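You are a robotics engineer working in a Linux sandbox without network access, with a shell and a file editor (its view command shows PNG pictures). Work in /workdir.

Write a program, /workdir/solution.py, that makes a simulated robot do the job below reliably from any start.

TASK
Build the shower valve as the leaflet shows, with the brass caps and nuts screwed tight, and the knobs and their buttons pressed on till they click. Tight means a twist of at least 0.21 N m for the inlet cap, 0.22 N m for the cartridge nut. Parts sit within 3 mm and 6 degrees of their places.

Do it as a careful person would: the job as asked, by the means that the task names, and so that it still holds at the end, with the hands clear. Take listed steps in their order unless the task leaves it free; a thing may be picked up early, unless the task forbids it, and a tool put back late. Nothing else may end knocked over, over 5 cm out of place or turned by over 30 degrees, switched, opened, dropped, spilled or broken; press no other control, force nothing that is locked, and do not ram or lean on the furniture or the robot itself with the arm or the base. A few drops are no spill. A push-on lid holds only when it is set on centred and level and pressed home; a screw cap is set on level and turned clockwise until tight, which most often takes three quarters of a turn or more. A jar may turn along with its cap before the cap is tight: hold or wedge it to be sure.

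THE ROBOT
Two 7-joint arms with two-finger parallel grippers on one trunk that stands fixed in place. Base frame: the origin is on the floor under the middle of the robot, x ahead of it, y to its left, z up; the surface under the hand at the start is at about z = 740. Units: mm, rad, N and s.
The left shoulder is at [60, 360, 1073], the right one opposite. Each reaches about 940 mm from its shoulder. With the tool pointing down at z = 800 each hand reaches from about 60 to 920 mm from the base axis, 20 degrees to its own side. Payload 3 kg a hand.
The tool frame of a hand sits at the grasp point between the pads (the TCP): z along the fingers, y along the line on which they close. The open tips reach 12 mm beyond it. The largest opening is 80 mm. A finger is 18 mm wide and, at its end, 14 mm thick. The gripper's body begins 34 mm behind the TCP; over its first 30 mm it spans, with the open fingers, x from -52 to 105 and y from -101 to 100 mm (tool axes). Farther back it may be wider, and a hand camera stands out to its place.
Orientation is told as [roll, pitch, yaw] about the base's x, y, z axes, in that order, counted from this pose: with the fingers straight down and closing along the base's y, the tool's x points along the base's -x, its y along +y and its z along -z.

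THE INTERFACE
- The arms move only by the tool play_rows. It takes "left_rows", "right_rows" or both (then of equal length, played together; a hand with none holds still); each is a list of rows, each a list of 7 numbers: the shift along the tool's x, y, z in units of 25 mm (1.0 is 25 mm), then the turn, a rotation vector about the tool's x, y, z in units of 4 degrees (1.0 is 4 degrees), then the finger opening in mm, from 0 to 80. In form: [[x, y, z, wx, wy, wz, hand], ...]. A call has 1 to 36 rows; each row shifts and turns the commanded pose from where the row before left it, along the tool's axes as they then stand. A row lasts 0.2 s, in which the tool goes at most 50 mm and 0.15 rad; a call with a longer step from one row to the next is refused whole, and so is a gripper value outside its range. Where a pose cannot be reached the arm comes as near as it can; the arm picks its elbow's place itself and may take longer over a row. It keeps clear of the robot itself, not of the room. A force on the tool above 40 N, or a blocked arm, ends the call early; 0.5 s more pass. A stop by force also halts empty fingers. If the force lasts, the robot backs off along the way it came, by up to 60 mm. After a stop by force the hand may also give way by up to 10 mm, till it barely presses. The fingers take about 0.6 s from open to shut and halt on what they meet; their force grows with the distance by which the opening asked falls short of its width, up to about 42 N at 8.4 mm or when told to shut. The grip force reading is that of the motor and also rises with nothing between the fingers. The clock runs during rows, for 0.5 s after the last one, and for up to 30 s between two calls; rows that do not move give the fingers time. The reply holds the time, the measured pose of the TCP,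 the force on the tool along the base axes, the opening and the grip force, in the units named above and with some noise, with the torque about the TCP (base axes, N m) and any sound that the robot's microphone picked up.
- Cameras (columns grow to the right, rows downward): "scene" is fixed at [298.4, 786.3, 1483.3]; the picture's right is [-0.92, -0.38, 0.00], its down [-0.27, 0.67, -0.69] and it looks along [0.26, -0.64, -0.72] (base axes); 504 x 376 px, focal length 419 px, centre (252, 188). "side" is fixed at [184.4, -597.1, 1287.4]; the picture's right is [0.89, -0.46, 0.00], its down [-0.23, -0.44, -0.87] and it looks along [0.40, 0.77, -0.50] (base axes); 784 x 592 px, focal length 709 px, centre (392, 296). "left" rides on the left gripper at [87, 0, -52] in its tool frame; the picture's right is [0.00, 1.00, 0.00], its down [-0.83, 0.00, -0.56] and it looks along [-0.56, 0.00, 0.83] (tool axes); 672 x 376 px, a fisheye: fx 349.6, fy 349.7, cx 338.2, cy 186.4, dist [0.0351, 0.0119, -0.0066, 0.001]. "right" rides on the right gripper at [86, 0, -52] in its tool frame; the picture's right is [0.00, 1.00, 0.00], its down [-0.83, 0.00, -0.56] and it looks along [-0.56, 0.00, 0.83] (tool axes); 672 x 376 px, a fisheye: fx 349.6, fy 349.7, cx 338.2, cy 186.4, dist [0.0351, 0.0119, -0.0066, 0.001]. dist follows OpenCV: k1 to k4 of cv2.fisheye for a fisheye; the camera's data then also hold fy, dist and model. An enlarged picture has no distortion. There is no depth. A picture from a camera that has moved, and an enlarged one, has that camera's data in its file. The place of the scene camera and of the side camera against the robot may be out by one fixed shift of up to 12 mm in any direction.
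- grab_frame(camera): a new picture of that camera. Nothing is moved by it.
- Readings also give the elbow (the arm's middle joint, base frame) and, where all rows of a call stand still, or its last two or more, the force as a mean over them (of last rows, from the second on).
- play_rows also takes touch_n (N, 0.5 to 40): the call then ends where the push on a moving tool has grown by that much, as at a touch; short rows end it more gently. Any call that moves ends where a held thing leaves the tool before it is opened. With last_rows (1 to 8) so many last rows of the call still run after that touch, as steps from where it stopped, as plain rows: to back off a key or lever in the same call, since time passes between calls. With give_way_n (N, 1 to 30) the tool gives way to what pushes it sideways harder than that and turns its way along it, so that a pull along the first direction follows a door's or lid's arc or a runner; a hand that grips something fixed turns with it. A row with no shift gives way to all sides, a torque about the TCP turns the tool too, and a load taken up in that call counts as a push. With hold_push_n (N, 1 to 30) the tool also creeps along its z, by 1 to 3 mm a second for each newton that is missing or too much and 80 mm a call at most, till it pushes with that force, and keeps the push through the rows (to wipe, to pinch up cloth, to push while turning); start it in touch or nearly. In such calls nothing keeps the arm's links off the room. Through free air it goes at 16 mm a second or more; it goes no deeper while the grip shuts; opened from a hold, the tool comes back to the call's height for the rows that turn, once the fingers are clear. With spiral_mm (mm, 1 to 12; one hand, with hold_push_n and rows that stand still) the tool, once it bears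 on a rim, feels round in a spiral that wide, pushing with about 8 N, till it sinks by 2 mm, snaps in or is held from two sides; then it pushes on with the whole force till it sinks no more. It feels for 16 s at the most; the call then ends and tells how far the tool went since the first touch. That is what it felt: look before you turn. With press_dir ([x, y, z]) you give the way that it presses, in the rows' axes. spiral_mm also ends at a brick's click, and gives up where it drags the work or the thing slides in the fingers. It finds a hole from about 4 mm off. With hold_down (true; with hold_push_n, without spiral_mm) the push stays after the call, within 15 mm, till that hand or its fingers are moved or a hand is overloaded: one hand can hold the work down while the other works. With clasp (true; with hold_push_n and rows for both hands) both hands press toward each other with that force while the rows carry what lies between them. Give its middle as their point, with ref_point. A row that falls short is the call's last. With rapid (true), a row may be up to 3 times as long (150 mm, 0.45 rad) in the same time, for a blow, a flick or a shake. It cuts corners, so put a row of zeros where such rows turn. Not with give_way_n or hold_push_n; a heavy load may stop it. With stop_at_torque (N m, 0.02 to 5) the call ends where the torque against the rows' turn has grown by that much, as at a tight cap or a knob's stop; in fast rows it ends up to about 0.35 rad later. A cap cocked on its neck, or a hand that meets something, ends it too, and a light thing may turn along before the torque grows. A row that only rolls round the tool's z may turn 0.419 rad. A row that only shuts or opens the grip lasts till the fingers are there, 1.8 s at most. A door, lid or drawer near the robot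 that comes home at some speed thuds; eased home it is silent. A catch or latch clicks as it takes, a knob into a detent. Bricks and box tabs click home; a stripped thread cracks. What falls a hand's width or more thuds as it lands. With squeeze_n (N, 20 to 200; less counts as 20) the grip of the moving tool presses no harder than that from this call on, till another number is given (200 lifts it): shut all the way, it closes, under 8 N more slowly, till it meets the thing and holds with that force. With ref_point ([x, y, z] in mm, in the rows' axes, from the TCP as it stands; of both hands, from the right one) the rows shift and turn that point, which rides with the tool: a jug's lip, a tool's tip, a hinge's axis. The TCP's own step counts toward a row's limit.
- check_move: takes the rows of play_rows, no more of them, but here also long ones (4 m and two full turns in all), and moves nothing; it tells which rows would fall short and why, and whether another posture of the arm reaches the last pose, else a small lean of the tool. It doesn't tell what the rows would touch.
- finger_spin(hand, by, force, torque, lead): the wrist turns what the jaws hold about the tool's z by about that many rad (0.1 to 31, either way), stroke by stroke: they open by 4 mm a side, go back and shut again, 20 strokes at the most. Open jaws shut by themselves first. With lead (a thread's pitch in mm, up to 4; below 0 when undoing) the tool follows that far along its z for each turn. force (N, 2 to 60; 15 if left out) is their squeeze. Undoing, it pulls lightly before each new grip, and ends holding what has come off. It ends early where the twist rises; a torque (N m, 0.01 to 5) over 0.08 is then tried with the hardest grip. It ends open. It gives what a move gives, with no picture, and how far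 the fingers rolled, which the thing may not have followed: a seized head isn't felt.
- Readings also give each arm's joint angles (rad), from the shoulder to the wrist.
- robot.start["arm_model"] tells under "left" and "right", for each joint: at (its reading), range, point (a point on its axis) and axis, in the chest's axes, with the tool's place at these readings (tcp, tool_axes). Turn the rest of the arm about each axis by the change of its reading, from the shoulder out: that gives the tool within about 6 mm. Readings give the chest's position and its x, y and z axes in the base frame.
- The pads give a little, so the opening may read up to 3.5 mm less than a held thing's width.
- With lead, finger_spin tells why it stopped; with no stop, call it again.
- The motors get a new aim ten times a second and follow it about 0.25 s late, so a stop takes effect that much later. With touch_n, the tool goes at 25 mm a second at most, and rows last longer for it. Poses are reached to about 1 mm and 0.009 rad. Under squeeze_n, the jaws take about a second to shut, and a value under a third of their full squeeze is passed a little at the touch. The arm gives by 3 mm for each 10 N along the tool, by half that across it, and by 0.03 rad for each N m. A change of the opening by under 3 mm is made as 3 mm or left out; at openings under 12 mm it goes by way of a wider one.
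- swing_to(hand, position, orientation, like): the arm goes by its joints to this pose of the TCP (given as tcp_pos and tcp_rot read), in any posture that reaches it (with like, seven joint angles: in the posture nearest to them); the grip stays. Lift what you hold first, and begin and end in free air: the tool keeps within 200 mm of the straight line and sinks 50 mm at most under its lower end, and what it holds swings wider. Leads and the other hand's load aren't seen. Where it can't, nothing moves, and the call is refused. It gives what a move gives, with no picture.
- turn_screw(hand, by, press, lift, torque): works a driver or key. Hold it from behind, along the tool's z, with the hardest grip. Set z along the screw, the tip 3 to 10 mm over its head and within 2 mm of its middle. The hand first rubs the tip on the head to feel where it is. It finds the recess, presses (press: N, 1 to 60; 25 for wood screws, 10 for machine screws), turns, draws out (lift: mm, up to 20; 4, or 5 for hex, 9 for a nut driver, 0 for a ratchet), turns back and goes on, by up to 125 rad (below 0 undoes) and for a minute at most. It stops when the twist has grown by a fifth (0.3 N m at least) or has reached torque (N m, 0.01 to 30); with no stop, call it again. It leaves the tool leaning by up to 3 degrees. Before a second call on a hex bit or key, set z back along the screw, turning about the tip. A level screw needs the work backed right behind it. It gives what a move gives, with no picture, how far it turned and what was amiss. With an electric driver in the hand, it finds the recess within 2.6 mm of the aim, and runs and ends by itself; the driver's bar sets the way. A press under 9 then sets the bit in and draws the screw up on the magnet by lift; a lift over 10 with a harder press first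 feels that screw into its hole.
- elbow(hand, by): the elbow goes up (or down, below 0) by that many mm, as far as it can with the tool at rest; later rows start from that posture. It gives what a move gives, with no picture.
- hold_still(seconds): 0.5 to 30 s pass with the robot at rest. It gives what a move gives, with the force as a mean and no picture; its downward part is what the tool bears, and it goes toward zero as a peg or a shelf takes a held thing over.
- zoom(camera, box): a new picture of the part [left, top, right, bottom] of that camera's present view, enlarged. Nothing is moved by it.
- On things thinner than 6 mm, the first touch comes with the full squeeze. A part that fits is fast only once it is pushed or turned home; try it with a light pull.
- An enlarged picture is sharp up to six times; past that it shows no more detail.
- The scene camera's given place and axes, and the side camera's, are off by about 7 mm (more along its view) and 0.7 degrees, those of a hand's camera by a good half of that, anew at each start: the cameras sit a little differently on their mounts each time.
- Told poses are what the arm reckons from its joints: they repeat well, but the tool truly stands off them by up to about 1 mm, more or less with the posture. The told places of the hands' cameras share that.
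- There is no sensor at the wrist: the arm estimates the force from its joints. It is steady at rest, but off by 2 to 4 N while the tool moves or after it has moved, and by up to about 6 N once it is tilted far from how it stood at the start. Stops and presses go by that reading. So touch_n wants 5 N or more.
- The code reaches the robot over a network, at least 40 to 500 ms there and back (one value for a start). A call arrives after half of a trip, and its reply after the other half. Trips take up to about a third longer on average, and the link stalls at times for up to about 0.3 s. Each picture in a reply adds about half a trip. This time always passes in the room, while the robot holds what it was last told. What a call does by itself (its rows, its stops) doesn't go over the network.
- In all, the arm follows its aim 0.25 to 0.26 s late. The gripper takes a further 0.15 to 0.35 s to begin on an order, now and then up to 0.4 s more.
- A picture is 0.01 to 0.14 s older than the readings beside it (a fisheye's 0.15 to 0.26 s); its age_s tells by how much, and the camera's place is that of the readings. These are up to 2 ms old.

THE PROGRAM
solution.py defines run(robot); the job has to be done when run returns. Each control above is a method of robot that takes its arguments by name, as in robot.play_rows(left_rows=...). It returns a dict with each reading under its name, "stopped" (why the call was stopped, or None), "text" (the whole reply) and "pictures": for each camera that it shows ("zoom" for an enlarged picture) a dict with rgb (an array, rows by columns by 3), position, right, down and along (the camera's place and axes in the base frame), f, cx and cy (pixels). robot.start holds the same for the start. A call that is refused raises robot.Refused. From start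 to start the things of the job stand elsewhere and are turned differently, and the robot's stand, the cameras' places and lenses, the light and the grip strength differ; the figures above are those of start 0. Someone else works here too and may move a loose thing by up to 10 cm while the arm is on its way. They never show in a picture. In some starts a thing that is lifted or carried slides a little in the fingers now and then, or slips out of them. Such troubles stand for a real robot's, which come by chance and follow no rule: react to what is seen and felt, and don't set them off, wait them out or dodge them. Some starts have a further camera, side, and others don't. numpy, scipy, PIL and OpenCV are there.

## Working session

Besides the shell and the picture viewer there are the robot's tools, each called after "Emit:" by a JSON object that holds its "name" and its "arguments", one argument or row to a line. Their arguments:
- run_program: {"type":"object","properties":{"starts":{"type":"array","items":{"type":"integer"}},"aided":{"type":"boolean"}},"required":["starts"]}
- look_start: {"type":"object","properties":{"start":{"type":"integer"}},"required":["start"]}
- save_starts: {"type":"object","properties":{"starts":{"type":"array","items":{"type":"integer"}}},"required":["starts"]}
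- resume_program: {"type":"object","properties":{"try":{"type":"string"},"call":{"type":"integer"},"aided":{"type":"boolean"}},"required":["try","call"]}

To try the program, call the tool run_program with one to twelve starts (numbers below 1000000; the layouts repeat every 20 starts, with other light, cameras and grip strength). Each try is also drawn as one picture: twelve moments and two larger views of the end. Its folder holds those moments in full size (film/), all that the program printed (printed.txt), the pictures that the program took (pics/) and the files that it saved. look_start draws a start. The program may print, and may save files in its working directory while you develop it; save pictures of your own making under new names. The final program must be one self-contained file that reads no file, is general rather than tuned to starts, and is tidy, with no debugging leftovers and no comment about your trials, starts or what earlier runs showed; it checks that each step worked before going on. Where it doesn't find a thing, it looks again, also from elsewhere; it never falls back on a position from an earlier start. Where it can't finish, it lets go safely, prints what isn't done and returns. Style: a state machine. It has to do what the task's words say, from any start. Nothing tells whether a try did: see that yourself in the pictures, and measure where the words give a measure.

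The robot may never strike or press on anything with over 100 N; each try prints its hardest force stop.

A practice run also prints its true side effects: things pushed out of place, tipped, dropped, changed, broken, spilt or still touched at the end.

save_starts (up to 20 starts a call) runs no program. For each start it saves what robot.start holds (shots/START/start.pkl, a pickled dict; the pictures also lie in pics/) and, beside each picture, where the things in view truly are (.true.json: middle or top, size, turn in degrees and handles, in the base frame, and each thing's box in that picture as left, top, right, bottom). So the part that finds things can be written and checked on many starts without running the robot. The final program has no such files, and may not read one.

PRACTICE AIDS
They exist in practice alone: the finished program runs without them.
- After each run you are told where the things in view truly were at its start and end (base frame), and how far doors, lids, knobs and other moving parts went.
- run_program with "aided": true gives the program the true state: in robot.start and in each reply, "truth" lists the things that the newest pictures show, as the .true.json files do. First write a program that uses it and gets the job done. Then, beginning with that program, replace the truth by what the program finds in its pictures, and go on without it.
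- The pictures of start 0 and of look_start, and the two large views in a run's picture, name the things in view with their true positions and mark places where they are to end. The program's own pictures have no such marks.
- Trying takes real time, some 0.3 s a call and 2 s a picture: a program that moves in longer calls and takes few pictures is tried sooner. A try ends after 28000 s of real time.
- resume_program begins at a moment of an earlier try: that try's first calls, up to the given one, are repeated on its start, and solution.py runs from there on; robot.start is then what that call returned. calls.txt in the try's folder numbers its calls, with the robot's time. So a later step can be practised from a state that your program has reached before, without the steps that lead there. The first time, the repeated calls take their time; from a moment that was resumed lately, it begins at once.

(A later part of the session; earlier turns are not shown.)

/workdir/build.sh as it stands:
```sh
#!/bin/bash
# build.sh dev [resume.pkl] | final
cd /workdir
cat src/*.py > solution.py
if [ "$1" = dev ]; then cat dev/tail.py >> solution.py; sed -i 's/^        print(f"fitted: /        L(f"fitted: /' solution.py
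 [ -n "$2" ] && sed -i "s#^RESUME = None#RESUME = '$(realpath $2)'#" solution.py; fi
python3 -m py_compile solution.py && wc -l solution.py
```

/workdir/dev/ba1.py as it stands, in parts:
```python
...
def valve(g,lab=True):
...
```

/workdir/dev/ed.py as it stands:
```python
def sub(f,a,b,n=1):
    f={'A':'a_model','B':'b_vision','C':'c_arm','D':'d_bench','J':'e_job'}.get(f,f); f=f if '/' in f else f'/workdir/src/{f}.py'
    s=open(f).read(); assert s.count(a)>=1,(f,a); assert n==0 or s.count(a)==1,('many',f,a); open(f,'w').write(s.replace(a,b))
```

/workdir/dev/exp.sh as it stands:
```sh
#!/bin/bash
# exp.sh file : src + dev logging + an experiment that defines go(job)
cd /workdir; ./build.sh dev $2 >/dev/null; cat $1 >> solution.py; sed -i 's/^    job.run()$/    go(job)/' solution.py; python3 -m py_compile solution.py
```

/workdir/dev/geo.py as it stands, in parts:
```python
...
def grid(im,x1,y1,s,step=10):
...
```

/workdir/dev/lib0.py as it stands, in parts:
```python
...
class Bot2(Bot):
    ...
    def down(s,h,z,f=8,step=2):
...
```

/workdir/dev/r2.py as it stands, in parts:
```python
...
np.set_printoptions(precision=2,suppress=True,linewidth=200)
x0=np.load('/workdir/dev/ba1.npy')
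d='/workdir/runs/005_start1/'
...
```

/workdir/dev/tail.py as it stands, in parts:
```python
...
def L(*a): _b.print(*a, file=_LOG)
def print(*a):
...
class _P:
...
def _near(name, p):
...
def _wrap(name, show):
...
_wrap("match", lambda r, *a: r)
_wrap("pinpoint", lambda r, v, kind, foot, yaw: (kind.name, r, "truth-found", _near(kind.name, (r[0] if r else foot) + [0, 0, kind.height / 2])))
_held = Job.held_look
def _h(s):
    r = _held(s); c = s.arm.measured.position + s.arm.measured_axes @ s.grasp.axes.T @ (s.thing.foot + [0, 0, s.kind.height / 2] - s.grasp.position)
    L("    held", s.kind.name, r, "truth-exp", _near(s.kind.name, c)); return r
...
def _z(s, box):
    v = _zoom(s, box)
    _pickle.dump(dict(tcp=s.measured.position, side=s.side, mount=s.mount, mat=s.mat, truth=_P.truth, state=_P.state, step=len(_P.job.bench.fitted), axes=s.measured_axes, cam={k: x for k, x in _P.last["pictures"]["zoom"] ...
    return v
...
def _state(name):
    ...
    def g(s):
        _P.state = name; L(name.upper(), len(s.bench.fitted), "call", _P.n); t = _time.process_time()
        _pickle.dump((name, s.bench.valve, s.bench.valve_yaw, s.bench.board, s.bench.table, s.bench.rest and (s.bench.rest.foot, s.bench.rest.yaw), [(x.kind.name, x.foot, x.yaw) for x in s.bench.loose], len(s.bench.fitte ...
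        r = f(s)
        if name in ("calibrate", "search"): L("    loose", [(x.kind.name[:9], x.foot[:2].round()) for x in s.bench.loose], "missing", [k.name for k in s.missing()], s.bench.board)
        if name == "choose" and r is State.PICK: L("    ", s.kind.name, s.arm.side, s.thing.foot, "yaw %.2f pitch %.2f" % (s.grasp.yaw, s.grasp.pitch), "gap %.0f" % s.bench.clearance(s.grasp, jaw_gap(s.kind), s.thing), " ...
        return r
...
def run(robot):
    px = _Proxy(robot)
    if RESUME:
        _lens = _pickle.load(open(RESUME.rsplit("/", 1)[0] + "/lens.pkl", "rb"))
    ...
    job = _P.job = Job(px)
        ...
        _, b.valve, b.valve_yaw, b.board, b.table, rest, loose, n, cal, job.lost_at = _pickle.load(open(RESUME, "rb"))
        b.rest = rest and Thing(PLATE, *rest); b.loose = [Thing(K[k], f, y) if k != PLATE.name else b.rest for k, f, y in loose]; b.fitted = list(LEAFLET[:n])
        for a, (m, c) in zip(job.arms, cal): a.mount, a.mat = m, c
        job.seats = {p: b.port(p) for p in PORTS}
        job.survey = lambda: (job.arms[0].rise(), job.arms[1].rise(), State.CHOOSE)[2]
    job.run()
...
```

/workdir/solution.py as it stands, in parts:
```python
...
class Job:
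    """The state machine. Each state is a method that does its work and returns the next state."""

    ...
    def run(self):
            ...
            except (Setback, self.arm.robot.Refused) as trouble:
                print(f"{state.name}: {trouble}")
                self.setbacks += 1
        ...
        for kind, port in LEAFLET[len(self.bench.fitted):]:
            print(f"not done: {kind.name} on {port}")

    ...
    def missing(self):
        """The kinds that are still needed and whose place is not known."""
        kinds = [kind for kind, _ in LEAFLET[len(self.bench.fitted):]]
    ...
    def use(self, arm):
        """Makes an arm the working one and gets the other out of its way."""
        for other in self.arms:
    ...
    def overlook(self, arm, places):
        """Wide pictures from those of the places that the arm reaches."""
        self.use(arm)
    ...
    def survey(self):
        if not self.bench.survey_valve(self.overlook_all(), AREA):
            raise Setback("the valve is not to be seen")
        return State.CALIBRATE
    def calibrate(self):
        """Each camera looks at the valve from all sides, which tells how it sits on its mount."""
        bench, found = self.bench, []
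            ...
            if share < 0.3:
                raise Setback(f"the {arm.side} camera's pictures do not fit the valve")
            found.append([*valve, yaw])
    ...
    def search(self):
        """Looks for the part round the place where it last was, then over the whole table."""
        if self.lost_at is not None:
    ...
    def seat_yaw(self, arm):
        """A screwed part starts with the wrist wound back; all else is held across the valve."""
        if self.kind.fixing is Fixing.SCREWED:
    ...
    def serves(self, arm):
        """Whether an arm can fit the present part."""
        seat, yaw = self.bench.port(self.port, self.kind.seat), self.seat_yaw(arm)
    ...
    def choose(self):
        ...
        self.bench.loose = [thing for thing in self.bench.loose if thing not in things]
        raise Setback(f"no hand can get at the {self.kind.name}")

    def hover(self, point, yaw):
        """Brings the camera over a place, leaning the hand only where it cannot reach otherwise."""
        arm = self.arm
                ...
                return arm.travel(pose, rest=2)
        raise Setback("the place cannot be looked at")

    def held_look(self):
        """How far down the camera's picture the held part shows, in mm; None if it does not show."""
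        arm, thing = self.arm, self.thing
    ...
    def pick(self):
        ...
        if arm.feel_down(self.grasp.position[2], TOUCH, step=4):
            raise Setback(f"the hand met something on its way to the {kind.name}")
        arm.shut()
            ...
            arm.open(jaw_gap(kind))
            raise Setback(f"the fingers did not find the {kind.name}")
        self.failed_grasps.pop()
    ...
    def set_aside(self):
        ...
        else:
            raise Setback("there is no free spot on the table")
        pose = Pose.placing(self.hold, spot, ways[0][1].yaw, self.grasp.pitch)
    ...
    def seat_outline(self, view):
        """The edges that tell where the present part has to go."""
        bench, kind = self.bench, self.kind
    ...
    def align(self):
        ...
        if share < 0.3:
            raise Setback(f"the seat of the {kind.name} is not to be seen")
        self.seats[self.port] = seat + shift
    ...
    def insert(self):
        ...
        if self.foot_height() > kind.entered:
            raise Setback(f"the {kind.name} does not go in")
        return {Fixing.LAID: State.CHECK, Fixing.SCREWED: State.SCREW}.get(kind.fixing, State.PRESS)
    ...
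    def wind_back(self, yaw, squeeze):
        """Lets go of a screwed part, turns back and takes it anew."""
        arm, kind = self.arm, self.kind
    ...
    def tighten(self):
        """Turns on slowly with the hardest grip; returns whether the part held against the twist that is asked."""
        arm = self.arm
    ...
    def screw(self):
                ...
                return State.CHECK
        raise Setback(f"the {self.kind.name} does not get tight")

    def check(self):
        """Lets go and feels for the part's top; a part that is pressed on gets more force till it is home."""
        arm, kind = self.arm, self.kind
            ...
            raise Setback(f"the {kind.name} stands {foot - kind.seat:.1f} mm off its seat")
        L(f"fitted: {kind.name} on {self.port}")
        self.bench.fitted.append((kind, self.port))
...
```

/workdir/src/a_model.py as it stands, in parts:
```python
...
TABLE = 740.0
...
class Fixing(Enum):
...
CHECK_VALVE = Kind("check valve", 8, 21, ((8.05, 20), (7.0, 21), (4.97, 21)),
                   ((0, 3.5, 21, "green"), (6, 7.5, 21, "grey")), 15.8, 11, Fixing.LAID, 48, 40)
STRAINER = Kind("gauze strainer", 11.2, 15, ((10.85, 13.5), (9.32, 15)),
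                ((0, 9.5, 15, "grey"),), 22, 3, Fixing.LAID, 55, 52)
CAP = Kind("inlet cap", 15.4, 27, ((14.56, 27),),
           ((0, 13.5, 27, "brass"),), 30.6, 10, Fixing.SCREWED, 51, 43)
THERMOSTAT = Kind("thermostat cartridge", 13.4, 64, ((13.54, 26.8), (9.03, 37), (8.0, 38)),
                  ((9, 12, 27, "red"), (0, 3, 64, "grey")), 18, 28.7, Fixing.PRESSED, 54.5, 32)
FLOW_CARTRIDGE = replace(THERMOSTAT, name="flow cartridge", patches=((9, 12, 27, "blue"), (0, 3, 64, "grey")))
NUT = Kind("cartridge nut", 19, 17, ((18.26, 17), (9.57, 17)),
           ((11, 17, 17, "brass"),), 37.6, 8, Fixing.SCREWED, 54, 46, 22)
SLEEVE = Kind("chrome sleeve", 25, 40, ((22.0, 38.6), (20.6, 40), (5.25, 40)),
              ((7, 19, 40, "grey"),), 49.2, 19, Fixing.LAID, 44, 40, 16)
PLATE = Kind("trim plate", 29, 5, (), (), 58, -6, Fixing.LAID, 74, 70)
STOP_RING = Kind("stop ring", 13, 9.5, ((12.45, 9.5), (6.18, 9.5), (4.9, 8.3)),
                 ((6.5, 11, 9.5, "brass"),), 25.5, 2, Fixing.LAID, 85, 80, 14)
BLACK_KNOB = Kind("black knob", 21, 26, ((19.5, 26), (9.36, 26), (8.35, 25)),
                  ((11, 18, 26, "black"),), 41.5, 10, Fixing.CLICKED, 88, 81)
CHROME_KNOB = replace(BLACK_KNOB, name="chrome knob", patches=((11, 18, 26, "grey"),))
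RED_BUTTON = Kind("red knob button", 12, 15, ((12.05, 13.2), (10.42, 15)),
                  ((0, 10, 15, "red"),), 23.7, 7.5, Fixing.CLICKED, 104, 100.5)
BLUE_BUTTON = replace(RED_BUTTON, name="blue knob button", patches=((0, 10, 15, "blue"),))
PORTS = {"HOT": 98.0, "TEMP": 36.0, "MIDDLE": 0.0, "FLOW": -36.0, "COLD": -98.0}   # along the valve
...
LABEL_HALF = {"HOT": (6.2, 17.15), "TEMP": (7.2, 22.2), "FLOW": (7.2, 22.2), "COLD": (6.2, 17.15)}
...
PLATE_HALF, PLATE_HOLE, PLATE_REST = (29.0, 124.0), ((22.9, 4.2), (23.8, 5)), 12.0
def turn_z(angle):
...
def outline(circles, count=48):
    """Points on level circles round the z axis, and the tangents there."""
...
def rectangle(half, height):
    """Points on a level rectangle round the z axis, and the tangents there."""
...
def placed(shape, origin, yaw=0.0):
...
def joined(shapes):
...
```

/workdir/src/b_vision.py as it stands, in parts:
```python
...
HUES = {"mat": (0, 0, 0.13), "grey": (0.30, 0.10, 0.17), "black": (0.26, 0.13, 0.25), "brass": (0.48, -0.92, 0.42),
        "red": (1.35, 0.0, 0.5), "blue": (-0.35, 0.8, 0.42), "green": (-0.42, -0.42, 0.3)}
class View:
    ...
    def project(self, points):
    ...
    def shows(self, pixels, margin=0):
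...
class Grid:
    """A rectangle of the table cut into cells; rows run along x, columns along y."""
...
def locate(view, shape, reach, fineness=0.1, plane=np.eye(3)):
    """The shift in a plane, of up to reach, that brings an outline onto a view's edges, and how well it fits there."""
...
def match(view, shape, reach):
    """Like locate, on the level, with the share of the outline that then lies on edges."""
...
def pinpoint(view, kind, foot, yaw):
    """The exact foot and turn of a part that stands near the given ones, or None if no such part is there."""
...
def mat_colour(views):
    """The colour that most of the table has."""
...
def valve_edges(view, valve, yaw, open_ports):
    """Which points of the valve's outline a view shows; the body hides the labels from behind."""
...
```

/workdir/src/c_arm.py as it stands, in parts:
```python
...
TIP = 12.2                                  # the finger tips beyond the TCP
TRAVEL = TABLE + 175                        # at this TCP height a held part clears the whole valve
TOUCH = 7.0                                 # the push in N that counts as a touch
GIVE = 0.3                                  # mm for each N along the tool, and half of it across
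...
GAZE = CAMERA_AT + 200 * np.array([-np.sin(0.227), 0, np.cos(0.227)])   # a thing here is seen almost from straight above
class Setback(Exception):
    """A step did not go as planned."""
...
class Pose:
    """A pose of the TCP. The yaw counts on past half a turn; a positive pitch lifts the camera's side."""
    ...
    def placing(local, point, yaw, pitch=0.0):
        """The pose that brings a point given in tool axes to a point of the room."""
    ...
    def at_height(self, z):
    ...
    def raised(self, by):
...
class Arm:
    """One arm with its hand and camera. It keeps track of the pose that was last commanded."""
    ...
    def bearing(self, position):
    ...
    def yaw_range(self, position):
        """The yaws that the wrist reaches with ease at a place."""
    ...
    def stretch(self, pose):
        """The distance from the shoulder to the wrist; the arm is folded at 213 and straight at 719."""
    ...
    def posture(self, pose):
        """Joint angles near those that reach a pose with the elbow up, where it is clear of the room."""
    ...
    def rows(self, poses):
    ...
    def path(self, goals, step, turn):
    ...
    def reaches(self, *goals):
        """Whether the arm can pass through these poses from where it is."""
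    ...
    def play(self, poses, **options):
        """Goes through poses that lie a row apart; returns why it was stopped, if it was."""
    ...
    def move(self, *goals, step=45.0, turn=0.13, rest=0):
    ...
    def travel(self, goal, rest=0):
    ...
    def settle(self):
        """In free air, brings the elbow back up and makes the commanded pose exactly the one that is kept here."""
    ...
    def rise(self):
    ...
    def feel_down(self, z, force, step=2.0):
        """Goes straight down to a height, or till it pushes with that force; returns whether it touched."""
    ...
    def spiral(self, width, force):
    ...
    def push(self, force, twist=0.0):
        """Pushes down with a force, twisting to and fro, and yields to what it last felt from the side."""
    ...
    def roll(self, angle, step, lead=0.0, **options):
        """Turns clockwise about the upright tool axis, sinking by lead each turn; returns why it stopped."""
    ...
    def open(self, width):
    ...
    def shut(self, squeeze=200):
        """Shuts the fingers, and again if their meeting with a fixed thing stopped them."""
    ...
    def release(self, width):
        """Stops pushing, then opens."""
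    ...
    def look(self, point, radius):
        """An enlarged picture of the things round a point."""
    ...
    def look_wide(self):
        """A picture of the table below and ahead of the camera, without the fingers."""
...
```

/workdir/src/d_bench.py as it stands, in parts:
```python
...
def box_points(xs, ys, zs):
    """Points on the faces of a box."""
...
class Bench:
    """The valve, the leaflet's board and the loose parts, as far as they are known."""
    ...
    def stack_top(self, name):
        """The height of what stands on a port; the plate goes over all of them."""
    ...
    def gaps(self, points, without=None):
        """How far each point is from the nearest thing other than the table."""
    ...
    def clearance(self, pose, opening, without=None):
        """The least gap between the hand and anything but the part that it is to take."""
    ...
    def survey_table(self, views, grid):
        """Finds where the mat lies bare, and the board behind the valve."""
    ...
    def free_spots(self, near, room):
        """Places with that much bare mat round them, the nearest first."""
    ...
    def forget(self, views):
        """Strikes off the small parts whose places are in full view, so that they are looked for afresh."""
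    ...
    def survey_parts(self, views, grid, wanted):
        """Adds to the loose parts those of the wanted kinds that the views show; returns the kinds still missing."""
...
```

```bash
cd /workdir && cp -r src dev/src_v1 && python3 - <<'E'
import sys; sys.path.insert(0,'/workdir/dev')
from ed import sub
# ---- model
sub('A','''from enum import Enum, auto
''','''from enum import Enum, auto
from functools import lru_cache
''')
sub('A','''def part_outline(kind):''','''UPRIGHT, LYING, INVERTED = 0.0, np.pi / 2, np.pi


@dataclass(eq=False)
class Thing:
    """A part in the room. Its foot is the point under its middle; lying, its top points the way of its yaw."""
    kind: Kind
    foot: np.ndarray
    yaw: float = 0.0
    tilt: float = UPRIGHT

    @property
    def axes(self):
        return Rotation.from_euler("yz", [self.tilt, self.yaw]).as_matrix()

    @property
    def middle(self):
        return self.foot + [0, 0, self.kind.radius if self.tilt == LYING else self.kind.height / 2]

    def place(self, shape):
        """An outline in the part's own axes, brought into the room."""
        return (shape[0] - [0, 0, self.kind.height / 2]) @ self.axes.T + self.middle, shape[1] @ self.axes.T

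    def hull(self):
        """Points all round it."""
        heights = 0, self.kind.height
        return self.place(joined([rectangle(PLATE_HALF, z) for z in heights]) if self.kind is PLATE
                          else outline([(self.kind.radius, z) for z in heights], 12))[0]


def part_outline(kind):''')
sub('D','''@dataclass(eq=False)
class Thing:
    """A loose part: the place of its foot and, for the plate, its turn."""
    kind: Kind
    foot: np.ndarray
    yaw: float = 0.0


''','')
# ---- vision: bounded caches
sub('B','''        self._likeness, self._blurred = {}, {}
''','')
sub('B','''    def blurred(self, sigma):
        sigma = max(1.0, round(sigma * 2) / 2)
        if sigma not in self._blurred:
            self._blurred[sigma] = cv2.GaussianBlur(self.log, (0, 0), sigma)
        return self._blurred[sigma]

    def likeness(self, colour):
        """How much each pixel is like a colour, from 0 to 1."""
        if colour not in self._likeness:
            red, green, blue = cv2.split(self.blurred(1.0) - self.mat)
            to_red, to_blue, spread = HUES[colour]
            away = ((red - green - to_red) ** 2 + (blue - green - to_blue) ** 2) / spread ** 2
            like = 1 / (1 + away ** 3)
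            if colour in ("grey", "black"):
                light = np.clip((green + 0.7) / 0.35, 0, 1)
                like = like * (light if colour == "grey" else 1 - light)
            self._likeness[colour] = like.astype(np.float32)
        return self._likeness[colour]
''','''    @lru_cache(maxsize=6)
    def blurred(self, sigma):
        return cv2.GaussianBlur(self.log, (0, 0), sigma)

    @lru_cache(maxsize=10)
    def likeness(self, colour):
        """How much each pixel is like a colour, from 0 to 1."""
        red, green, blue = cv2.split(self.blurred(1.0) - self.mat)
        to_red, to_blue, spread = HUES[colour]
        away = ((red - green - to_red) ** 2 + (blue - green - to_blue) ** 2) / spread ** 2
        like = 1 / (1 + away ** 3)
        if colour in ("grey", "black"):
            light = np.clip((green + 0.7) / 0.35, 0, 1)
            like = like * (light if colour == "grey" else 1 - light)
        return like.astype(np.float32)
''')
sub('B','image = self.blurred(sigma)','image = self.blurred(max(1.0, round(sigma * 2) / 2))')
# ---- arm
sub('C','''        """How far the arm stays from being folded or straight at these poses."""
        return min(min(self.stretch(pose) - 220, 706 - self.stretch(pose)) for pose in poses)
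''','''        """How far, in mm, the arm stays from being folded or straight at these poses, and its wrist from its ends."""
        margins = []
        for pose in poses:
            outward, sideways, _ = pose.axes[:, 2] @ turn_z(self.bearing(pose.position))
            stretch, (bend, roll) = self.stretch(pose), self.posture(pose)[5:]
            margins += [stretch - 220, 706 - stretch, 300 * (bend - outward + 0.35),
                        300 * (2.65 - abs(roll + 0.79) - 1.3 * abs(sideways))]
        return min(margins)
''')
sub('C','''        if self.leeway(*goals[1:]) < 0:
            return False
        reply = self.robot.check_move(**{f"{self.side}_rows": self.rows(self.path(goals, 1e4, 2.0))})
''','''        if self.leeway(goals[-1]) < 0:
            return False
        reply = self.robot.check_move(**{f"{self.side}_rows": self.rows(self.path(goals, 100.0, 0.45))})
''')
sub('C','''    def way_to(self, goal):
        """Up, across and down; the way across bends round the shoulder."""
        start, end = (pose.at_height(max(TRAVEL, pose.position[2])) for pose in (self.pose, goal))
        middle''','''    def way_across(self, start, end):
        """A way that is straight, unless it has to bend round the shoulder."""
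        middle''')
sub('C',''' / np.linalg.norm(out)), end, goal]
''',''' / np.linalg.norm(out)), end]

    def way_to(self, goal):
        """Up, across and down."""
        return self.way_across(*(pose.at_height(max(TRAVEL, pose.position[2])) for pose in (self.pose, goal))) + [goal]
''')
sub('C','''        if rest and np.linalg.norm(self.measured.position - goal.position) > 1.5:
            self.settle()
''','''        if rest and (np.linalg.norm(self.measured.position - goal.position) > 1.5 or abs(self.joints[2]) > 0.3):
            self.settle()
''')
sub('C','''        if self.force[2] > 5:
            self.play([self.pose.raised(GIVE * self.force[2])])
''','''        for _ in range(2):
            if self.force[2] > 5:
                self.play([self.pose.raised(GIVE * self.force[2])])
''')
# ---- bench
sub('D','''box_points((-52, 105), (-22, 22), (-38, -52)),
''','''box_points((-52, 0), (-22, 22), (-44, -44)),
                       box_points((0, 94), (-22, 22), (-47, -47)), box_points((105, 105), (-22, 22), (-58, -58)),
''')
sub('D','''            elif kind in (THERMOSTAT, FLOW_CARTRIDGE):''','''            elif thing.tilt == LYING:
                boxes.append((thing.foot, thing.yaw, (kind.height / 2, kind.radius), base + 2 * kind.radius))
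            elif kind in (THERMOSTAT, FLOW_CARTRIDGE):''')
sub('D','''    def survey_valve(self''','''    def skim(self, poses, opening, load, lowest):
        """The poses of a way, each raised till the hand and its load (points in tool axes) pass over all things."""
        heights = []
        for pose in poses:
            pose = pose.at_height(TABLE + lowest + max((load @ -pose.axes[2]).max(), 15))
            while pose.position[2] < TRAVEL and min(self.clearance(pose, opening),
                                                    self.gaps(pose.position + load @ pose.axes.T).min()) < 16:
                pose = pose.raised(5)
            heights.append(pose.position[2])
        apart = np.abs(np.subtract.outer(np.arange(len(poses)), np.arange(len(poses))))
        heights = np.max(np.array(heights) - 20 * np.maximum(apart - 1, 0), axis=1)
        return [pose.at_height(height) for pose, height in zip(poses, heights)]

    def survey_valve(self''')
sub('D','''        spots = spots[self.gaps(spots) > room]''','''        spots = spots[self.gaps(spots) > room]''')
sub('D','''[1:-1:8, 1:-1:8] * grid.step
        self.table = grid.place(np.argwhere(room > 0) * 8)''','''[1:-1:14, 1:-1:14] * grid.step
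        self.table = grid.place(np.argwhere(room > 0) * 14)''')
E
cat > src/e_job.py <<'E'


# ---------------------------------------------------------------- the job

AREA = Grid((190, -720), (980, 760), 2.0)
STATIONS = [(290, 540), (450, 540), (610, 540), (760, 540), (760, 320), (610, 320), (450, 320), (290, 320),
            (290, 100), (450, 100), (610, 100), (750, 100)]     # of the left hand; the right one's are opposite
SURVEY_HEIGHT = 1060.0
LEAN_UP, LEAN_DOWN = 0.9, -0.58                                 # the hand's steepest pitches at the table
LEANS = (0.0, 0.26, -0.26, 0.55, LEAN_DOWN, LEAN_UP)
LEAD = 1.5                                                      # of the threads
TRIES = 14                                                      # setbacks that one step may have


class State(Enum):
    SURVEY = auto()
    CALIBRATE = auto()
    CHOOSE = auto()
    SEARCH = auto()
    SIGHT = auto()
    PICK = auto()
    SET_ASIDE = auto()
    CARRY = auto()
    INSERT = auto()
    PRESS = auto()
    SCREW = auto()
    CHECK = auto()
    RETAKE = auto()
    RECOVER = auto()
    FINISH = auto()
    DONE = auto()


def off_table(pose):
    """A pose, raised if need be so that the finger tips clear the table."""
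    return pose.at_height(max(pose.position[2], TABLE + 1.5 + TIP * np.cos(pose.pitch) + 9 * abs(np.sin(pose.pitch))))


def grasp_pose(thing, yaw, pitch):
    pads = thing.foot + [0, 0, thing.kind.grip_at + 5] if thing.tilt == UPRIGHT else thing.middle
    return off_table(Pose.placing(np.array([0, 0, TIP - 5]), pads, yaw, pitch))


def gaze_pose(point, yaw, pitch=0.0):
    return Pose.placing(GAZE, point, yaw, pitch)


def grip_width(thing, yaw):
    if thing.tilt == LYING:
        return thing.kind.height if abs(np.sin(yaw - thing.yaw)) > 0.7 else 2 * thing.kind.radius
    return thing.kind.grip_width


def jaw_gap(thing, yaw):
    return min(80.0, grip_width(thing, yaw) + 14)


def rights(thing, yaw, pitch):
    """Whether swinging the hand from this grasp to its other steepest pitch turns a tipped thing towards upright."""
    if thing.tilt == LYING:
        return pitch == {1: LEAN_UP, -1: LEAN_DOWN}.get(round(np.cos(yaw - thing.yaw)))
    return thing.tilt == INVERTED and pitch in (LEAN_UP, LEAN_DOWN)


class Job:
    """The state machine. Each state is a method that does its work and returns the next state."""

    def __init__(self, robot):
        self.arms = [Arm(robot, "left"), Arm(robot, "right")]
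        self.arm = self.arms[0]
        self.bench = Bench()
        self.views = {}         # of the first survey, for each arm
        self.thing = None       # the part that is being fetched, as it stood when it was taken
        self.grasp = None
        self.begin_step()

    def begin_step(self):
        self.seat = None        # where the part has to go, as the working arm saw it
        self.taken = False      # the part has been lifted and not put down again
        self.entered = False    # it has gone into its seat
        self.tight = False
        self.foot = None        # the height at which it was last felt on its seat
        self.in_hand = None     # how it looked when it was taken
        self.lost_at = None     # where it was last known to be
        self.ruled_out = []     # places where it turned out not to be
        self.failed_grasps = []
        self.setbacks = 0

    def run(self):
        state = State.SURVEY
        while state is not State.DONE:
            try:
                state = getattr(self, state.name.lower())()
            except (Setback, self.arm.robot.Refused) as trouble:
                print(f"{state.name}: {trouble}")
                self.setbacks += 1
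                if state is State.FINISH:
                    break
                state = State.RECOVER if self.setbacks <= TRIES else State.FINISH
        for kind, port in LEAFLET[len(self.bench.fitted):]:
            print(f"not done: {kind.name} on {port}")

    @property
    def kind(self):
        return LEAFLET[len(self.bench.fitted)][0]

    @property
    def port(self):
        return LEAFLET[len(self.bench.fitted)][1]

    @property
    def hold(self):
        """The middle of the held part in tool axes."""
        return self.grasp.axes.T @ (self.thing.middle - self.grasp.position)

    @property
    def holding(self):
        return self.taken and self.arm.opening == 0 and self.arm.width > 5

    def foot_height(self):
        return self.arm.measured.position[2] - self.tcp_height(0)

    def tcp_height(self, foot):
        return TABLE + foot + self.kind.height / 2 + self.hold[2]

    def missing(self):
        """The kinds that are still needed and whose place is not known."""
        kinds = [kind for kind, _ in LEAFLET[len(self.bench.fitted) + self.taken:]]
        for thing in self.bench.loose:
            kinds.remove(thing.kind)
        return kinds

    def use(self, arm):
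        """Makes an arm the working one and gets the other out of its way."""
        if arm is not self.arm:
            self.seat = None
        for other in self.arms:
            if other is not arm and np.linalg.norm(other.pose.position - other.home.position) > 1:
                self.arm = other
                other.travel(other.home, rest=1)
        self.arm = arm

    # -------- finding things

    def overlook(self, arm, places):
        """Wide pictures from those of the places that the arm reaches."""
        self.use(arm)
        views = []
        for place in places:
            pose = Pose(np.array([*place, SURVEY_HEIGHT]), 0.0)
            if arm.reaches(*arm.way_to(pose)):
                arm.travel(pose, rest=2)
                views.append(arm.look_wide())
        return views

    def overlook_all(self):
        return {arm: self.overlook(arm, [(x, y * arm.sign) for x, y in STATIONS]) for arm in self.arms}

    def survey(self):
        self.views = self.overlook_all()
        for arm, views in self.views.items():
            arm.mat = mat_colour(views)
            for view in views:
                view.mat = arm.mat
        if not self.bench.survey_valve(sum(self.views.values(), []), AREA):
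            raise Setback("the valve is not to be seen")
        return State.CALIBRATE

    def calibrate(self):
        """Each camera looks at the valve from all sides, which tells how it sits on its mount."""
        bench, found = self.bench, []
        for arm in reversed(self.arms):
            self.use(arm)
            point = bench.valve + turn_z(bench.valve_yaw) @ [-15, 35 * arm.sign, 35]
            views = list(self.views[arm])
            for turn, yaw in enumerate(np.linspace(*arm.yaw_range(point), 7)):
                pose = gaze_pose(point, yaw).raised(90 * (turn % 3 == 1))
                if arm.reaches(*arm.way_to(pose)):
                    arm.travel(pose, rest=2)
                    views.append(arm.look(point, 70))
            arm.mount, valve, yaw, share = calibrate(views, bench.valve, bench.valve_yaw)
            if share < 0.3:
                raise Setback(f"the {arm.side} camera's pictures do not fit the valve")
            found.append([*valve, yaw])
        bench.valve, bench.valve_yaw = np.mean(found, axis=0)[:3], np.mean(found, axis=0)[3]
        views, self.views = sum(self.views.values(), []), {}
        bench.survey_table(views, AREA)
        bench.survey_parts(views, AREA, self.missing())
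        return State.CHOOSE

    def search(self):
        """Looks for the part round the place where it last was, then over the whole table."""
        if self.lost_at is not None:
            x, y = self.lost_at[:2]
            arm = min(self.arms, key=lambda a: np.linalg.norm(a.shoulder - self.lost_at) - 150 * (a is self.arm))
            views = self.overlook(arm, [(np.clip(x + ahead, 270, 750), y) for ahead in (-130, -40, 50)])
            self.lost_at = None
        else:
            views = sum(self.overlook_all().values(), [])
            self.setbacks += 3
        self.bench.forget(views)
        self.bench.survey_parts(views, AREA, self.missing())
        return State.CHOOSE if self.setbacks <= TRIES else State.FINISH

    def hover(self, point, yaw):
        """Brings the camera over a place, leaning the hand only where it cannot reach otherwise."""
        arm = self.arm
        for pitch in (0.0, 0.26, -0.26, 0.52):
            pose = gaze_pose(point, yaw, pitch)
            if arm.leeway(pose, pose.at_height(TRAVEL)) > 3 and self.bench.clearance(pose, 80) > 10:
                return arm.travel(pose, rest=2)
        raise Setback("the place cannot be looked at")

    # -------- planning

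    def seat_yaw(self, arm):
        """A screwed part starts with the wrist wound back; all else is held across the valve."""
        if self.kind.fixing is Fixing.SCREWED:
            return arm.yaw_range(self.bench.port(self.port))[1]
        return self.bench.valve_yaw - arm.sign * np.pi / 2

    def serves(self, arm):
        """Whether an arm can fit the present part."""
        seat, yaw = self.bench.port(self.port, self.kind.seat), self.seat_yaw(arm)
        poses = gaze_pose(seat + [0, 0, 30], yaw), Pose(seat + [0, 0, TIP + self.kind.grip_at], yaw)
        return arm.leeway(*poses) > 8

    def advances(self, thing, arm, pose):
        """Whether a grasp gets a thing to its seat or nearer upright, rather than only to a better spot."""
        if thing.tilt == UPRIGHT:
            return pose.pitch == 0 and self.serves(arm)
        return rights(thing, pose.yaw, pose.pitch)

    def awkwardness(self, thing, arm, pose):
        """The cost of having the hand round a thing in this pose; infinite where it cannot be."""
        leeway = arm.leeway(pose, pose.raised(100), pose.at_height(TRAVEL))
        gap = self.bench.clearance(pose, jaw_gap(thing, pose.yaw), thing) if leeway > 6 else 0
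        failures = sum(other is arm and failed.pitch == pose.pitch and abs(failed.yaw - pose.yaw) < 0.6
                       for other, failed in self.failed_grasps)
        return max(0, 14 - gap) ** 2 / 6 + max(0, 100 - leeway) / 50 + 3 * failures if gap > 2.5 else np.inf

    def grasps(self, thing, detours=True):
        """(cost, arm, pose) of the ways to take a thing; without detours, only those that advance the job."""
        period = np.pi if thing.kind is PLATE else np.pi / 2 if thing.tilt == LYING else np.pi / 12
        yaws = thing.yaw + (np.pi / 2 if thing.kind is PLATE else 0) + period * np.arange(-48, 49)
        for arm in self.arms:
            low, high = arm.yaw_range(thing.foot)
            for pitch in LEANS:
                for yaw in yaws[(yaws > low) & (yaws < high)]:
                    pose = grasp_pose(thing, yaw, pitch)
                    detour = 0 if self.advances(thing, arm, pose) else 10 + 8 * abs(pitch)
                    cost = self.awkwardness(thing, arm, pose) if detours or not detour else np.inf
                    if cost < np.inf:
                        yield cost + detour, arm, pose

    def choose(self):
        if len(self.bench.fitted) == len(LEAFLET):
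            return State.FINISH
        things = [thing for thing in self.bench.loose if thing.kind is self.kind]
        if not things:
            return State.SEARCH
        seat = self.bench.port(self.port)
        options = [(cost + 0.2 * abs(pose.yaw - self.seat_yaw(arm)) + 0.3 * (arm is not self.arm)
                    + np.linalg.norm(thing.foot - seat) / 150 + np.linalg.norm(arm.shoulder - seat) / 200, arm, thing, pose)
                   for thing in things for cost, arm, pose in self.grasps(thing)]
        for _, arm, thing, pose in sorted(options, key=lambda option: option[0])[:30]:
            if arm.reaches(*arm.way_to(pose)):
                self.use(arm)
                self.thing, self.grasp = thing, pose
                to_seat = thing.tilt == UPRIGHT and self.advances(thing, arm, pose)
                return State.SIGHT if to_seat and self.seat is None else State.PICK
        self.bench.loose = [thing for thing in self.bench.loose if thing not in things]
        raise Setback(f"no hand can get at the {self.kind.name}")

    # -------- fetching a part

    def seat_outline(self, view):
        """The edges that tell where the present part has to go."""
        bench, kind = self.bench, self.kind
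        if kind in (RED_BUTTON, BLUE_BUTTON):
            return placed(part_outline(BLACK_KNOB), bench.port(self.port, BLACK_KNOB.seat))
        if kind in (PLATE, STOP_RING, BLACK_KNOB, CHROME_KNOB):
            names = ("TEMP", "FLOW") if kind is PLATE else (self.port,)
            return joined([placed(outline(SLEEVE.circles[:2]), bench.port(name, SLEEVE.seat)) for name in names])
        bare = [name for name in LABEL_HALF if all(port != name for _, port in bench.fitted)]
        return placed(valve_edges(view, bench.valve, bench.valve_yaw, bare), bench.valve, bench.valve_yaw)

    def sight(self):
        """Looks at the seat with the hand turned as it will be when it fits the part."""
        arm, kind = self.arm, self.kind
        seat, yaw = self.bench.port(self.port, kind.seat), self.seat_yaw(arm)
        arm.opening = 80.0
        self.hover(seat + (40 * Pose(seat, yaw).axes[:, 0] if kind is PLATE else 0), yaw)
        view = arm.look(seat, 32 if kind.seat > 75 else 62)
        shift, share = match(view, self.seat_outline(view), 3)
        if share < 0.3:
            raise Setback(f"the seat of the {kind.name} is not to be seen")
        self.seat = seat + shift
        return State.PICK

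    def held_look(self):
        """How far down the camera's picture the held part shows, in mm; None if it does not show."""
        arm = self.arm
        turn = arm.measured_axes @ self.grasp.axes.T
        points, tangents = self.thing.place(part_outline(self.kind))
        points, tangents = (points - self.grasp.position) @ turn.T + arm.measured.position, tangents @ turn.T
        view = arm.look(points.mean(axis=0), self.kind.radius + 14)
        shown = view.shows(view.project(points))
        shift, fit = locate(view, (points[shown], tangents[shown]), 6, plane=view.axes)
        return shift @ view.axes[:, 1] if fit > 0.25 else None

    def inspect(self):
        """Takes a close look at the chosen part and fits the grasp to how it really stands."""
        arm, expected, kind = self.arm, self.thing, self.kind
        top = expected.foot + [0, 0, kind.circles[0][1] if kind.circles else kind.height]
        self.hover(top + (50 * self.grasp.axes[:, 0] if kind is PLATE else 0), self.grasp.yaw)
        thing = recognise(arm.look(top, 130 if kind is PLATE else kind.radius + 14), expected)
        self.bench.loose.remove(expected)
        self.lost_at = expected.foot
        if thing is None:
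            self.ruled_out.append(expected.foot)
            raise Setback(f"the {kind.name} is not where it was")
        self.thing, self.grasp = thing, grasp_pose(thing, self.grasp.yaw + thing.yaw - expected.yaw, self.grasp.pitch)
        if thing.tilt != expected.tilt or abs(thing.yaw - expected.yaw) > 0.5 or np.isinf(
                self.awkwardness(thing, arm, self.grasp)):
            self.bench.loose.append(thing)
            raise Setback(f"the {kind.name} has to be taken in another way")

    def pick(self):
        arm, kind = self.arm, self.kind
        arm.opening = jaw_gap(self.thing, self.grasp.yaw)
        self.inspect()
        thing, planned = self.thing, self.grasp
        self.failed_grasps.append((arm, planned))
        arm.move(planned.at_height(arm.pose.position[2]), planned.raised(70))
        if arm.feel_down(planned.position[2], TOUCH, step=4):
            raise Setback(f"the hand met something on its way to the {kind.name}")
        arm.shut()
        if not -4.5 - 6 * (thing.tilt != UPRIGHT) < arm.width - grip_width(thing, planned.yaw) < 1.5:
            arm.open(jaw_gap(thing, planned.yaw))
            raise Setback(f"the fingers did not find the {kind.name}")
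        self.failed_grasps.pop()
        self.taken, self.grasp, across = True, replace(planned, position=arm.measured.position), planned.axes[:, 1]
        thing.foot = thing.foot + across * (across @ (self.grasp.position - thing.foot))
        if thing.tilt != UPRIGHT or not self.advances(thing, arm, planned):
            return State.SET_ASIDE
        self.in_hand = self.held_look()
        return State.CARRY

    def bring(self, goal):
        """Carries the held part to a pose, no higher over the things below than is safe."""
        arm = self.arm
        way = [arm.pose] + arm.path(arm.way_across(arm.pose, goal)[1:], 22.0, 0.13)
        load = (self.thing.hull() - self.grasp.position) @ self.grasp.axes
        way = self.bench.skim(way, arm.width, load, 75 if self.missing() else 20)
        arm.move(*way, goal, step=32.0, turn=0.135, rest=2)

    def lay_down(self, spot, yaw):
        """The pose that puts the held part on a spot, turned towards upright if it can be, and how it then stands."""
        thing, pitch = self.thing, self.grasp.pitch
        after = Thing(thing.kind, spot, thing.yaw + yaw - self.grasp.yaw, thing.tilt)
        if rights(thing, self.grasp.yaw, pitch):
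            after = Thing(thing.kind, spot, yaw + np.pi * (pitch == LEAN_DOWN), thing.tilt - LYING)
            pitch = LEAN_UP + LEAN_DOWN - pitch
        return off_table(Pose.placing(self.hold, after.middle, yaw, pitch)), after

    def places_aside(self):
        """(pose, thing) for the places where the held part can be put down and well be taken again, nearest first."""
        arm = self.arm
        if self.kind is PLATE and self.thing.foot[2] < TABLE + 20:
            yield self.grasp, self.thing
        for spot in self.bench.free_spots(arm.pose.position, 135 if self.kind is PLATE else self.kind.radius + 35):
            for yaw in sorted(np.linspace(*arm.yaw_range(spot), 13), key=lambda yaw: abs(yaw - arm.pose.yaw)):
                pose, after = self.lay_down(spot, yaw)
                if self.awkwardness(after, arm, pose) - 12 * (abs(pose.pitch) > 0.5) < 8:
                    if any(cost < 4 + 12 * (after.tilt != UPRIGHT) for cost, _, _ in self.grasps(after, detours=False)):
                        yield pose, after
                    elif after.tilt != LYING:
                        break

    def set_aside(self):
        arm = self.arm
        for (pose, after), _ in zip(self.places_aside(), range(20)):
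            if arm.reaches(*arm.way_to(pose)):
                break
        else:
            raise Setback("there is no free spot on the table")
        self.bring(pose.raised(16))
        arm.feel_down(pose.position[2] - 8, TOUCH)
        arm.open(jaw_gap(after, pose.yaw) + 4)
        self.taken = False
        self.bench.loose.append(after)
        arm.rise()
        return State.CHOOSE

    # -------- fitting it

    def carry(self):
        above = Pose.placing(self.hold, self.seat, self.seat_yaw(self.arm))
        self.bring(above.at_height(self.tcp_height(self.bench.stack_top(self.port) + 6)))
        now = self.held_look()
        if now is None or self.in_hand is None or abs(now - self.in_hand) > 0.8:
            raise Setback(f"the {self.kind.name} has slid in the fingers")
        return State.INSERT

    def insert(self):
        arm, kind = self.arm, self.kind
        arm.feel_down(self.tcp_height(kind.seat - 3), TOUCH)
        for width in (3, 5):
            if self.foot_height() > kind.entered:
                arm.spiral(width, 10)
                arm.feel_down(self.tcp_height(kind.seat - 3), TOUCH)
        if self.foot_height() > kind.entered:
            raise Setback(f"the {kind.name} does not go in")
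        self.entered = True
        if kind.fixing is Fixing.LAID and self.foot_height() < kind.seat + 1.5:
            return State.CHECK
        return State.SCREW if kind.fixing is Fixing.SCREWED else State.PRESS

    def is_home(self, foot):
        fixed = {Fixing.CLICKED: "snap" in self.arm.sounds or "click" in self.arm.sounds, Fixing.SCREWED: self.tight}
        return fixed.get(self.kind.fixing, True) and abs(foot - self.kind.seat) < 1.8

    def press(self):
        """Twisting keeps a round part from jamming in its bore; a knob or a button goes on straight."""
        kind = self.kind
        twist = 0.0 if kind.fixing is Fixing.CLICKED or kind is PLATE else 0.3
        for force in (10,) if kind.fixing is Fixing.LAID else (14, 24, 30, 30, 30):
            self.arm.push(force, twist)
            if force == 30 and self.is_home(self.foot_height()):
                break
        return State.CHECK

    def wind_back(self, yaw, squeeze):
        """Lets go of a screwed part, turns back and takes it anew."""
        arm, kind = self.arm, self.kind
        held_at = arm.measured.at_height(max(arm.measured.position[2], self.tcp_height(kind.seat))).position
        arm.release(kind.grip_width + 9)
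        arm.roll(arm.pose.yaw - yaw, 0.41)
        arm.move(replace(arm.pose, position=arm.pose.position + (held_at - arm.measured.position) * [0.6, 0.6, 1]))
        arm.open(kind.grip_width + 2)
        arm.shut(squeeze)

    def tighten(self):
        """Turns on slowly with the hardest grip; returns whether the part held against the twist that is asked."""
        arm = self.arm
        low, high = arm.yaw_range(self.seat)
        for twist, angle in ((0.25, 0.5), (0.38, 0.8), (0.25, 0.4)):
            self.wind_back((low + high) / 2, 200)
            stop = arm.roll(angle, 0.04, LEAD, stop_at_torque=twist)
            if twist < 0.3 and "torque" not in (stop or ""):
                return False
        return True

    def screw(self):
        arm = self.arm
        low, high = arm.yaw_range(self.seat)
        if self.tight:      # yet not home: it is cocked, and is undone first
            self.tight = False
            self.wind_back(low, 200)
            arm.roll(low - high, 0.2, LEAD, stop_at_torque=0.8)
        arm.roll(arm.pose.yaw - low, 0.2, hold_push_n=7, stop_at_torque=0.3)
        for stroke in range(8):
            self.wind_back(high, 24)
            stop = arm.roll(high - low, 0.3, LEAD, stop_at_torque=0.25)
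            if (stop or stroke >= 3) and self.tighten():
                self.tight = True
                return State.CHECK
        raise Setback(f"the {self.kind.name} does not get tight")

    def check(self):
        """Lets go and feels for the part's top; a part that is pressed on gets more force till it is home."""
        arm, kind = self.arm, self.kind
        top = TABLE + kind.seat + kind.height + TIP
        start = top + 12 + max(0.0, self.foot_height() - kind.seat)
        arm.release(kind.grip_width + 9)
        arm.move(arm.pose.at_height(start), step=15)
        arm.move(Pose(np.array([*self.seat[:2], start]), arm.pose.yaw if self.entered else self.seat_yaw(arm)))
        arm.open(kind.straddle)
        pressed = self.entered and kind.fixing in (Fixing.PRESSED, Fixing.CLICKED)
        for force in (TOUCH, 20, 30, 38) if pressed else (TOUCH, 12):
            arm.feel_down(top - (5 + 0.4 * force), force)
            self.foot = arm.measured.position[2] - top + kind.seat
            if self.is_home(self.foot) or self.foot < kind.seat - 1.8:
                break
        arm.rise()
        if self.is_home(self.foot):
            print(f"fitted: {kind.name} on {self.port}")
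            self.bench.fitted.append((kind, self.port))
            arm.sounds = ""
            self.begin_step()
            return State.CHOOSE
        if self.foot < kind.seat - 1.8:
            self.taken, self.entered, self.lost_at = False, False, self.seat
            raise Setback(f"the {kind.name} is not on its seat")
        print(f"the {kind.name} is not home yet, {self.foot - kind.seat:.1f} mm over its seat")
        self.setbacks += 2
        return State.RETAKE if self.setbacks <= TRIES else State.FINISH

    def retake(self):
        """Takes hold again of a part that stands on its seat without being home."""
        arm, kind = self.arm, self.kind
        self.thing = Thing(kind, np.array([*self.seat[:2], TABLE + self.foot]), self.bench.valve_yaw)
        self.grasp = grasp_pose(self.thing, self.seat_yaw(arm), 0.0)
        arm.opening = jaw_gap(self.thing, self.grasp.yaw)
        arm.travel(self.grasp.raised(kind.height + 4))
        if arm.feel_down(self.grasp.position[2], TOUCH):
            raise Setback(f"the hand met something beside the {kind.name}")
        arm.open(kind.grip_width + 2)
        arm.shut()
        if not self.holding:
            raise Setback(f"the fingers did not find the {kind.name} on its seat")
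        self.entered = self.foot < kind.entered
        return State.INSERT

    # -------- setbacks and the end

    def recover(self):
        arm = self.arm
        if self.holding and not self.entered:
            self.seat = None
            return State.SET_ASIDE
        if self.taken and self.seat is not None and np.hypot(*(arm.measured.position - self.seat)[:2]) < 40:
            return State.CHECK
        if self.taken:
            self.taken, self.lost_at = False, arm.measured.position
        arm.rise()
        return State.SURVEY if self.bench.table is None else State.CHOOSE

    def finish(self):
        arm = self.arm
        if self.holding and not self.entered:
            self.set_aside()
        elif self.holding:
            arm.release(arm.width + 9)
        arm.rise()
        arm.travel(arm.home)
        return State.DONE


def run(robot):
    Job(robot).run()
E
cat >> src/b_vision.py <<'E'


def recognise(view, expected):
    found = pinpoint(view, expected.kind, expected.foot, expected.yaw)
    return found and Thing(expected.kind, *found)
E
python3 - <<'E'
import sys; sys.path.insert(0,'/workdir/dev')
from ed import sub
T='/workdir/dev/tail.py'
sub(T,'''_wrap("pinpoint", lambda r, v, kind, foot, yaw: (kind.name, r, "truth-found", _near(kind.name, (r[0] if r else foot) + [0, 0, kind.height / 2])))''','''_wrap("recognise", lambda r, v, e, *a: (e.kind.name, r and (r.foot, round(r.yaw, 2), round(r.tilt, 1)), "truth-found", _near(e.kind.name, (r or e).middle)))''')
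sub(T,'(s.thing.foot + [0, 0, s.kind.height / 2] - s.grasp.position)','(s.thing.middle - s.grasp.position)')
sub(T,'r is State.PICK: L(','r in (State.PICK, State.SIGHT): L(')
sub(T,'jaw_gap(s.kind), s.thing)','jaw_gap(s.thing, s.grasp.yaw), s.thing)')
sub(T,'[(x.kind.name, x.foot, x.yaw) for x in s.bench.loose]','[(x.kind.name, x.foot, x.yaw, x.tilt) for x in s.bench.loose]')
sub(T,'[Thing(K[k], f, y) if k != PLATE.name else b.rest for k, f, y in loose]','[Thing(K[k], *x) if k != PLATE.name else b.rest for k, *x in loose]')
sub(T,'''        job.seats = {p: b.port(p) for p in PORTS}
''','')
sub(T,'''step=len(_P.job.bench.fitted),''','''step=len(_P.job.bench.fitted), thing=_P.job.thing and (_P.job.thing.kind.name, _P.job.thing.foot, _P.job.thing.yaw, _P.job.thing.tilt),''')
E
cat > dev/x3.py <<'E'

def go(job):
    """Tips every kind over, takes pictures, turns it upside down, takes pictures and stands it up again."""
    global LEAFLET, recognise
    job.survey(); job.calibrate(); real = recognise; b = job.bench
    def told(view, e):
        if e.tilt == UPRIGHT and getattr(e, "fresh", True): return real(view, e)
        t = _near(e.kind.name, e.middle); L("    told", e.kind.name, e.tilt, t)
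        return Thing(e.kind, e.foot + (t[0] * [1, 1, 0] if t and np.linalg.norm(t[0]) < 60 else 0), e.yaw, e.tilt)
    recognise = told
    job.missing = lambda: []
    for kind in KINDS:
        LEAFLET = ((kind, "HOT"),); job.begin_step(); others = [t for t in b.loose if t.kind is kind]
        def turn(pretend):
            t = [x for x in b.loose if x.kind is kind][-1]
            hidden = [x for x in b.loose if x.kind is kind and x is not t]
            for x in hidden: x.kind = replace(kind, name="other")
            for i in range(3):
                true = t.tilt
                t.tilt, t.yaw = pretend(t)
                s = job.choose(); 
                if true == UPRIGHT:
                    def rec(view, e):
                        r = real(view, Thing(kind, e.foot)); r.tilt = INVERTED; return r
                    globals()["recognise"] = rec
                job.pick(); globals()["recognise"] = told
                did = rights(job.thing, job.grasp.yaw, job.grasp.pitch); job.set_aside(); n = b.loose[-1]
                if did: break
                t = n; t.tilt, t.yaw = pretend(t)
            for x in hidden: x.kind = kind
            return n
        def shoot(t):
            job.thing = t; a = job.arm; a.open(80); lo, hi = a.yaw_range(t.foot); _P.state = "shoot"
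            for w in (-0.9, 0.3):
                job.hover(t.foot + [0, 0, 20], (lo + hi) / 2 + w); a.look(t.middle, max(kind.radius, kind.height / 2) + 24); L("    shot", kind.name, t.tilt, t.yaw, _near(kind.name, t.middle))
            job.overlook(a, [(np.clip(t.foot[0] + d, 270, 750), t.foot[1] + 30) for d in (-130, -40, 50)])
        flip = lambda t: (np.pi - t.tilt, t.yaw + np.pi)
        try:
            n = turn(flip); n.tilt, n.yaw = flip(n); shoot(n)
            if kind not in (THERMOSTAT, FLOW_CARTRIDGE):
                n = turn(flip); n.tilt, n.yaw = flip(n); shoot(n)
                n = turn(lambda t: (t.tilt, t.yaw))
            n = turn(lambda t: (t.tilt, t.yaw)); shoot(n)
        except Setback as e:
            print(kind.name, e); job.arm.open(80); job.arm.rise()
KINDS = (CHECK_VALVE, STRAINER, CAP, THERMOSTAT, NUT, SLEEVE, STOP_RING, BLACK_KNOB, RED_BUTTON, CHROME_KNOB)
E
dev/exp.sh dev/x3.py
```

```text
(no output)
```

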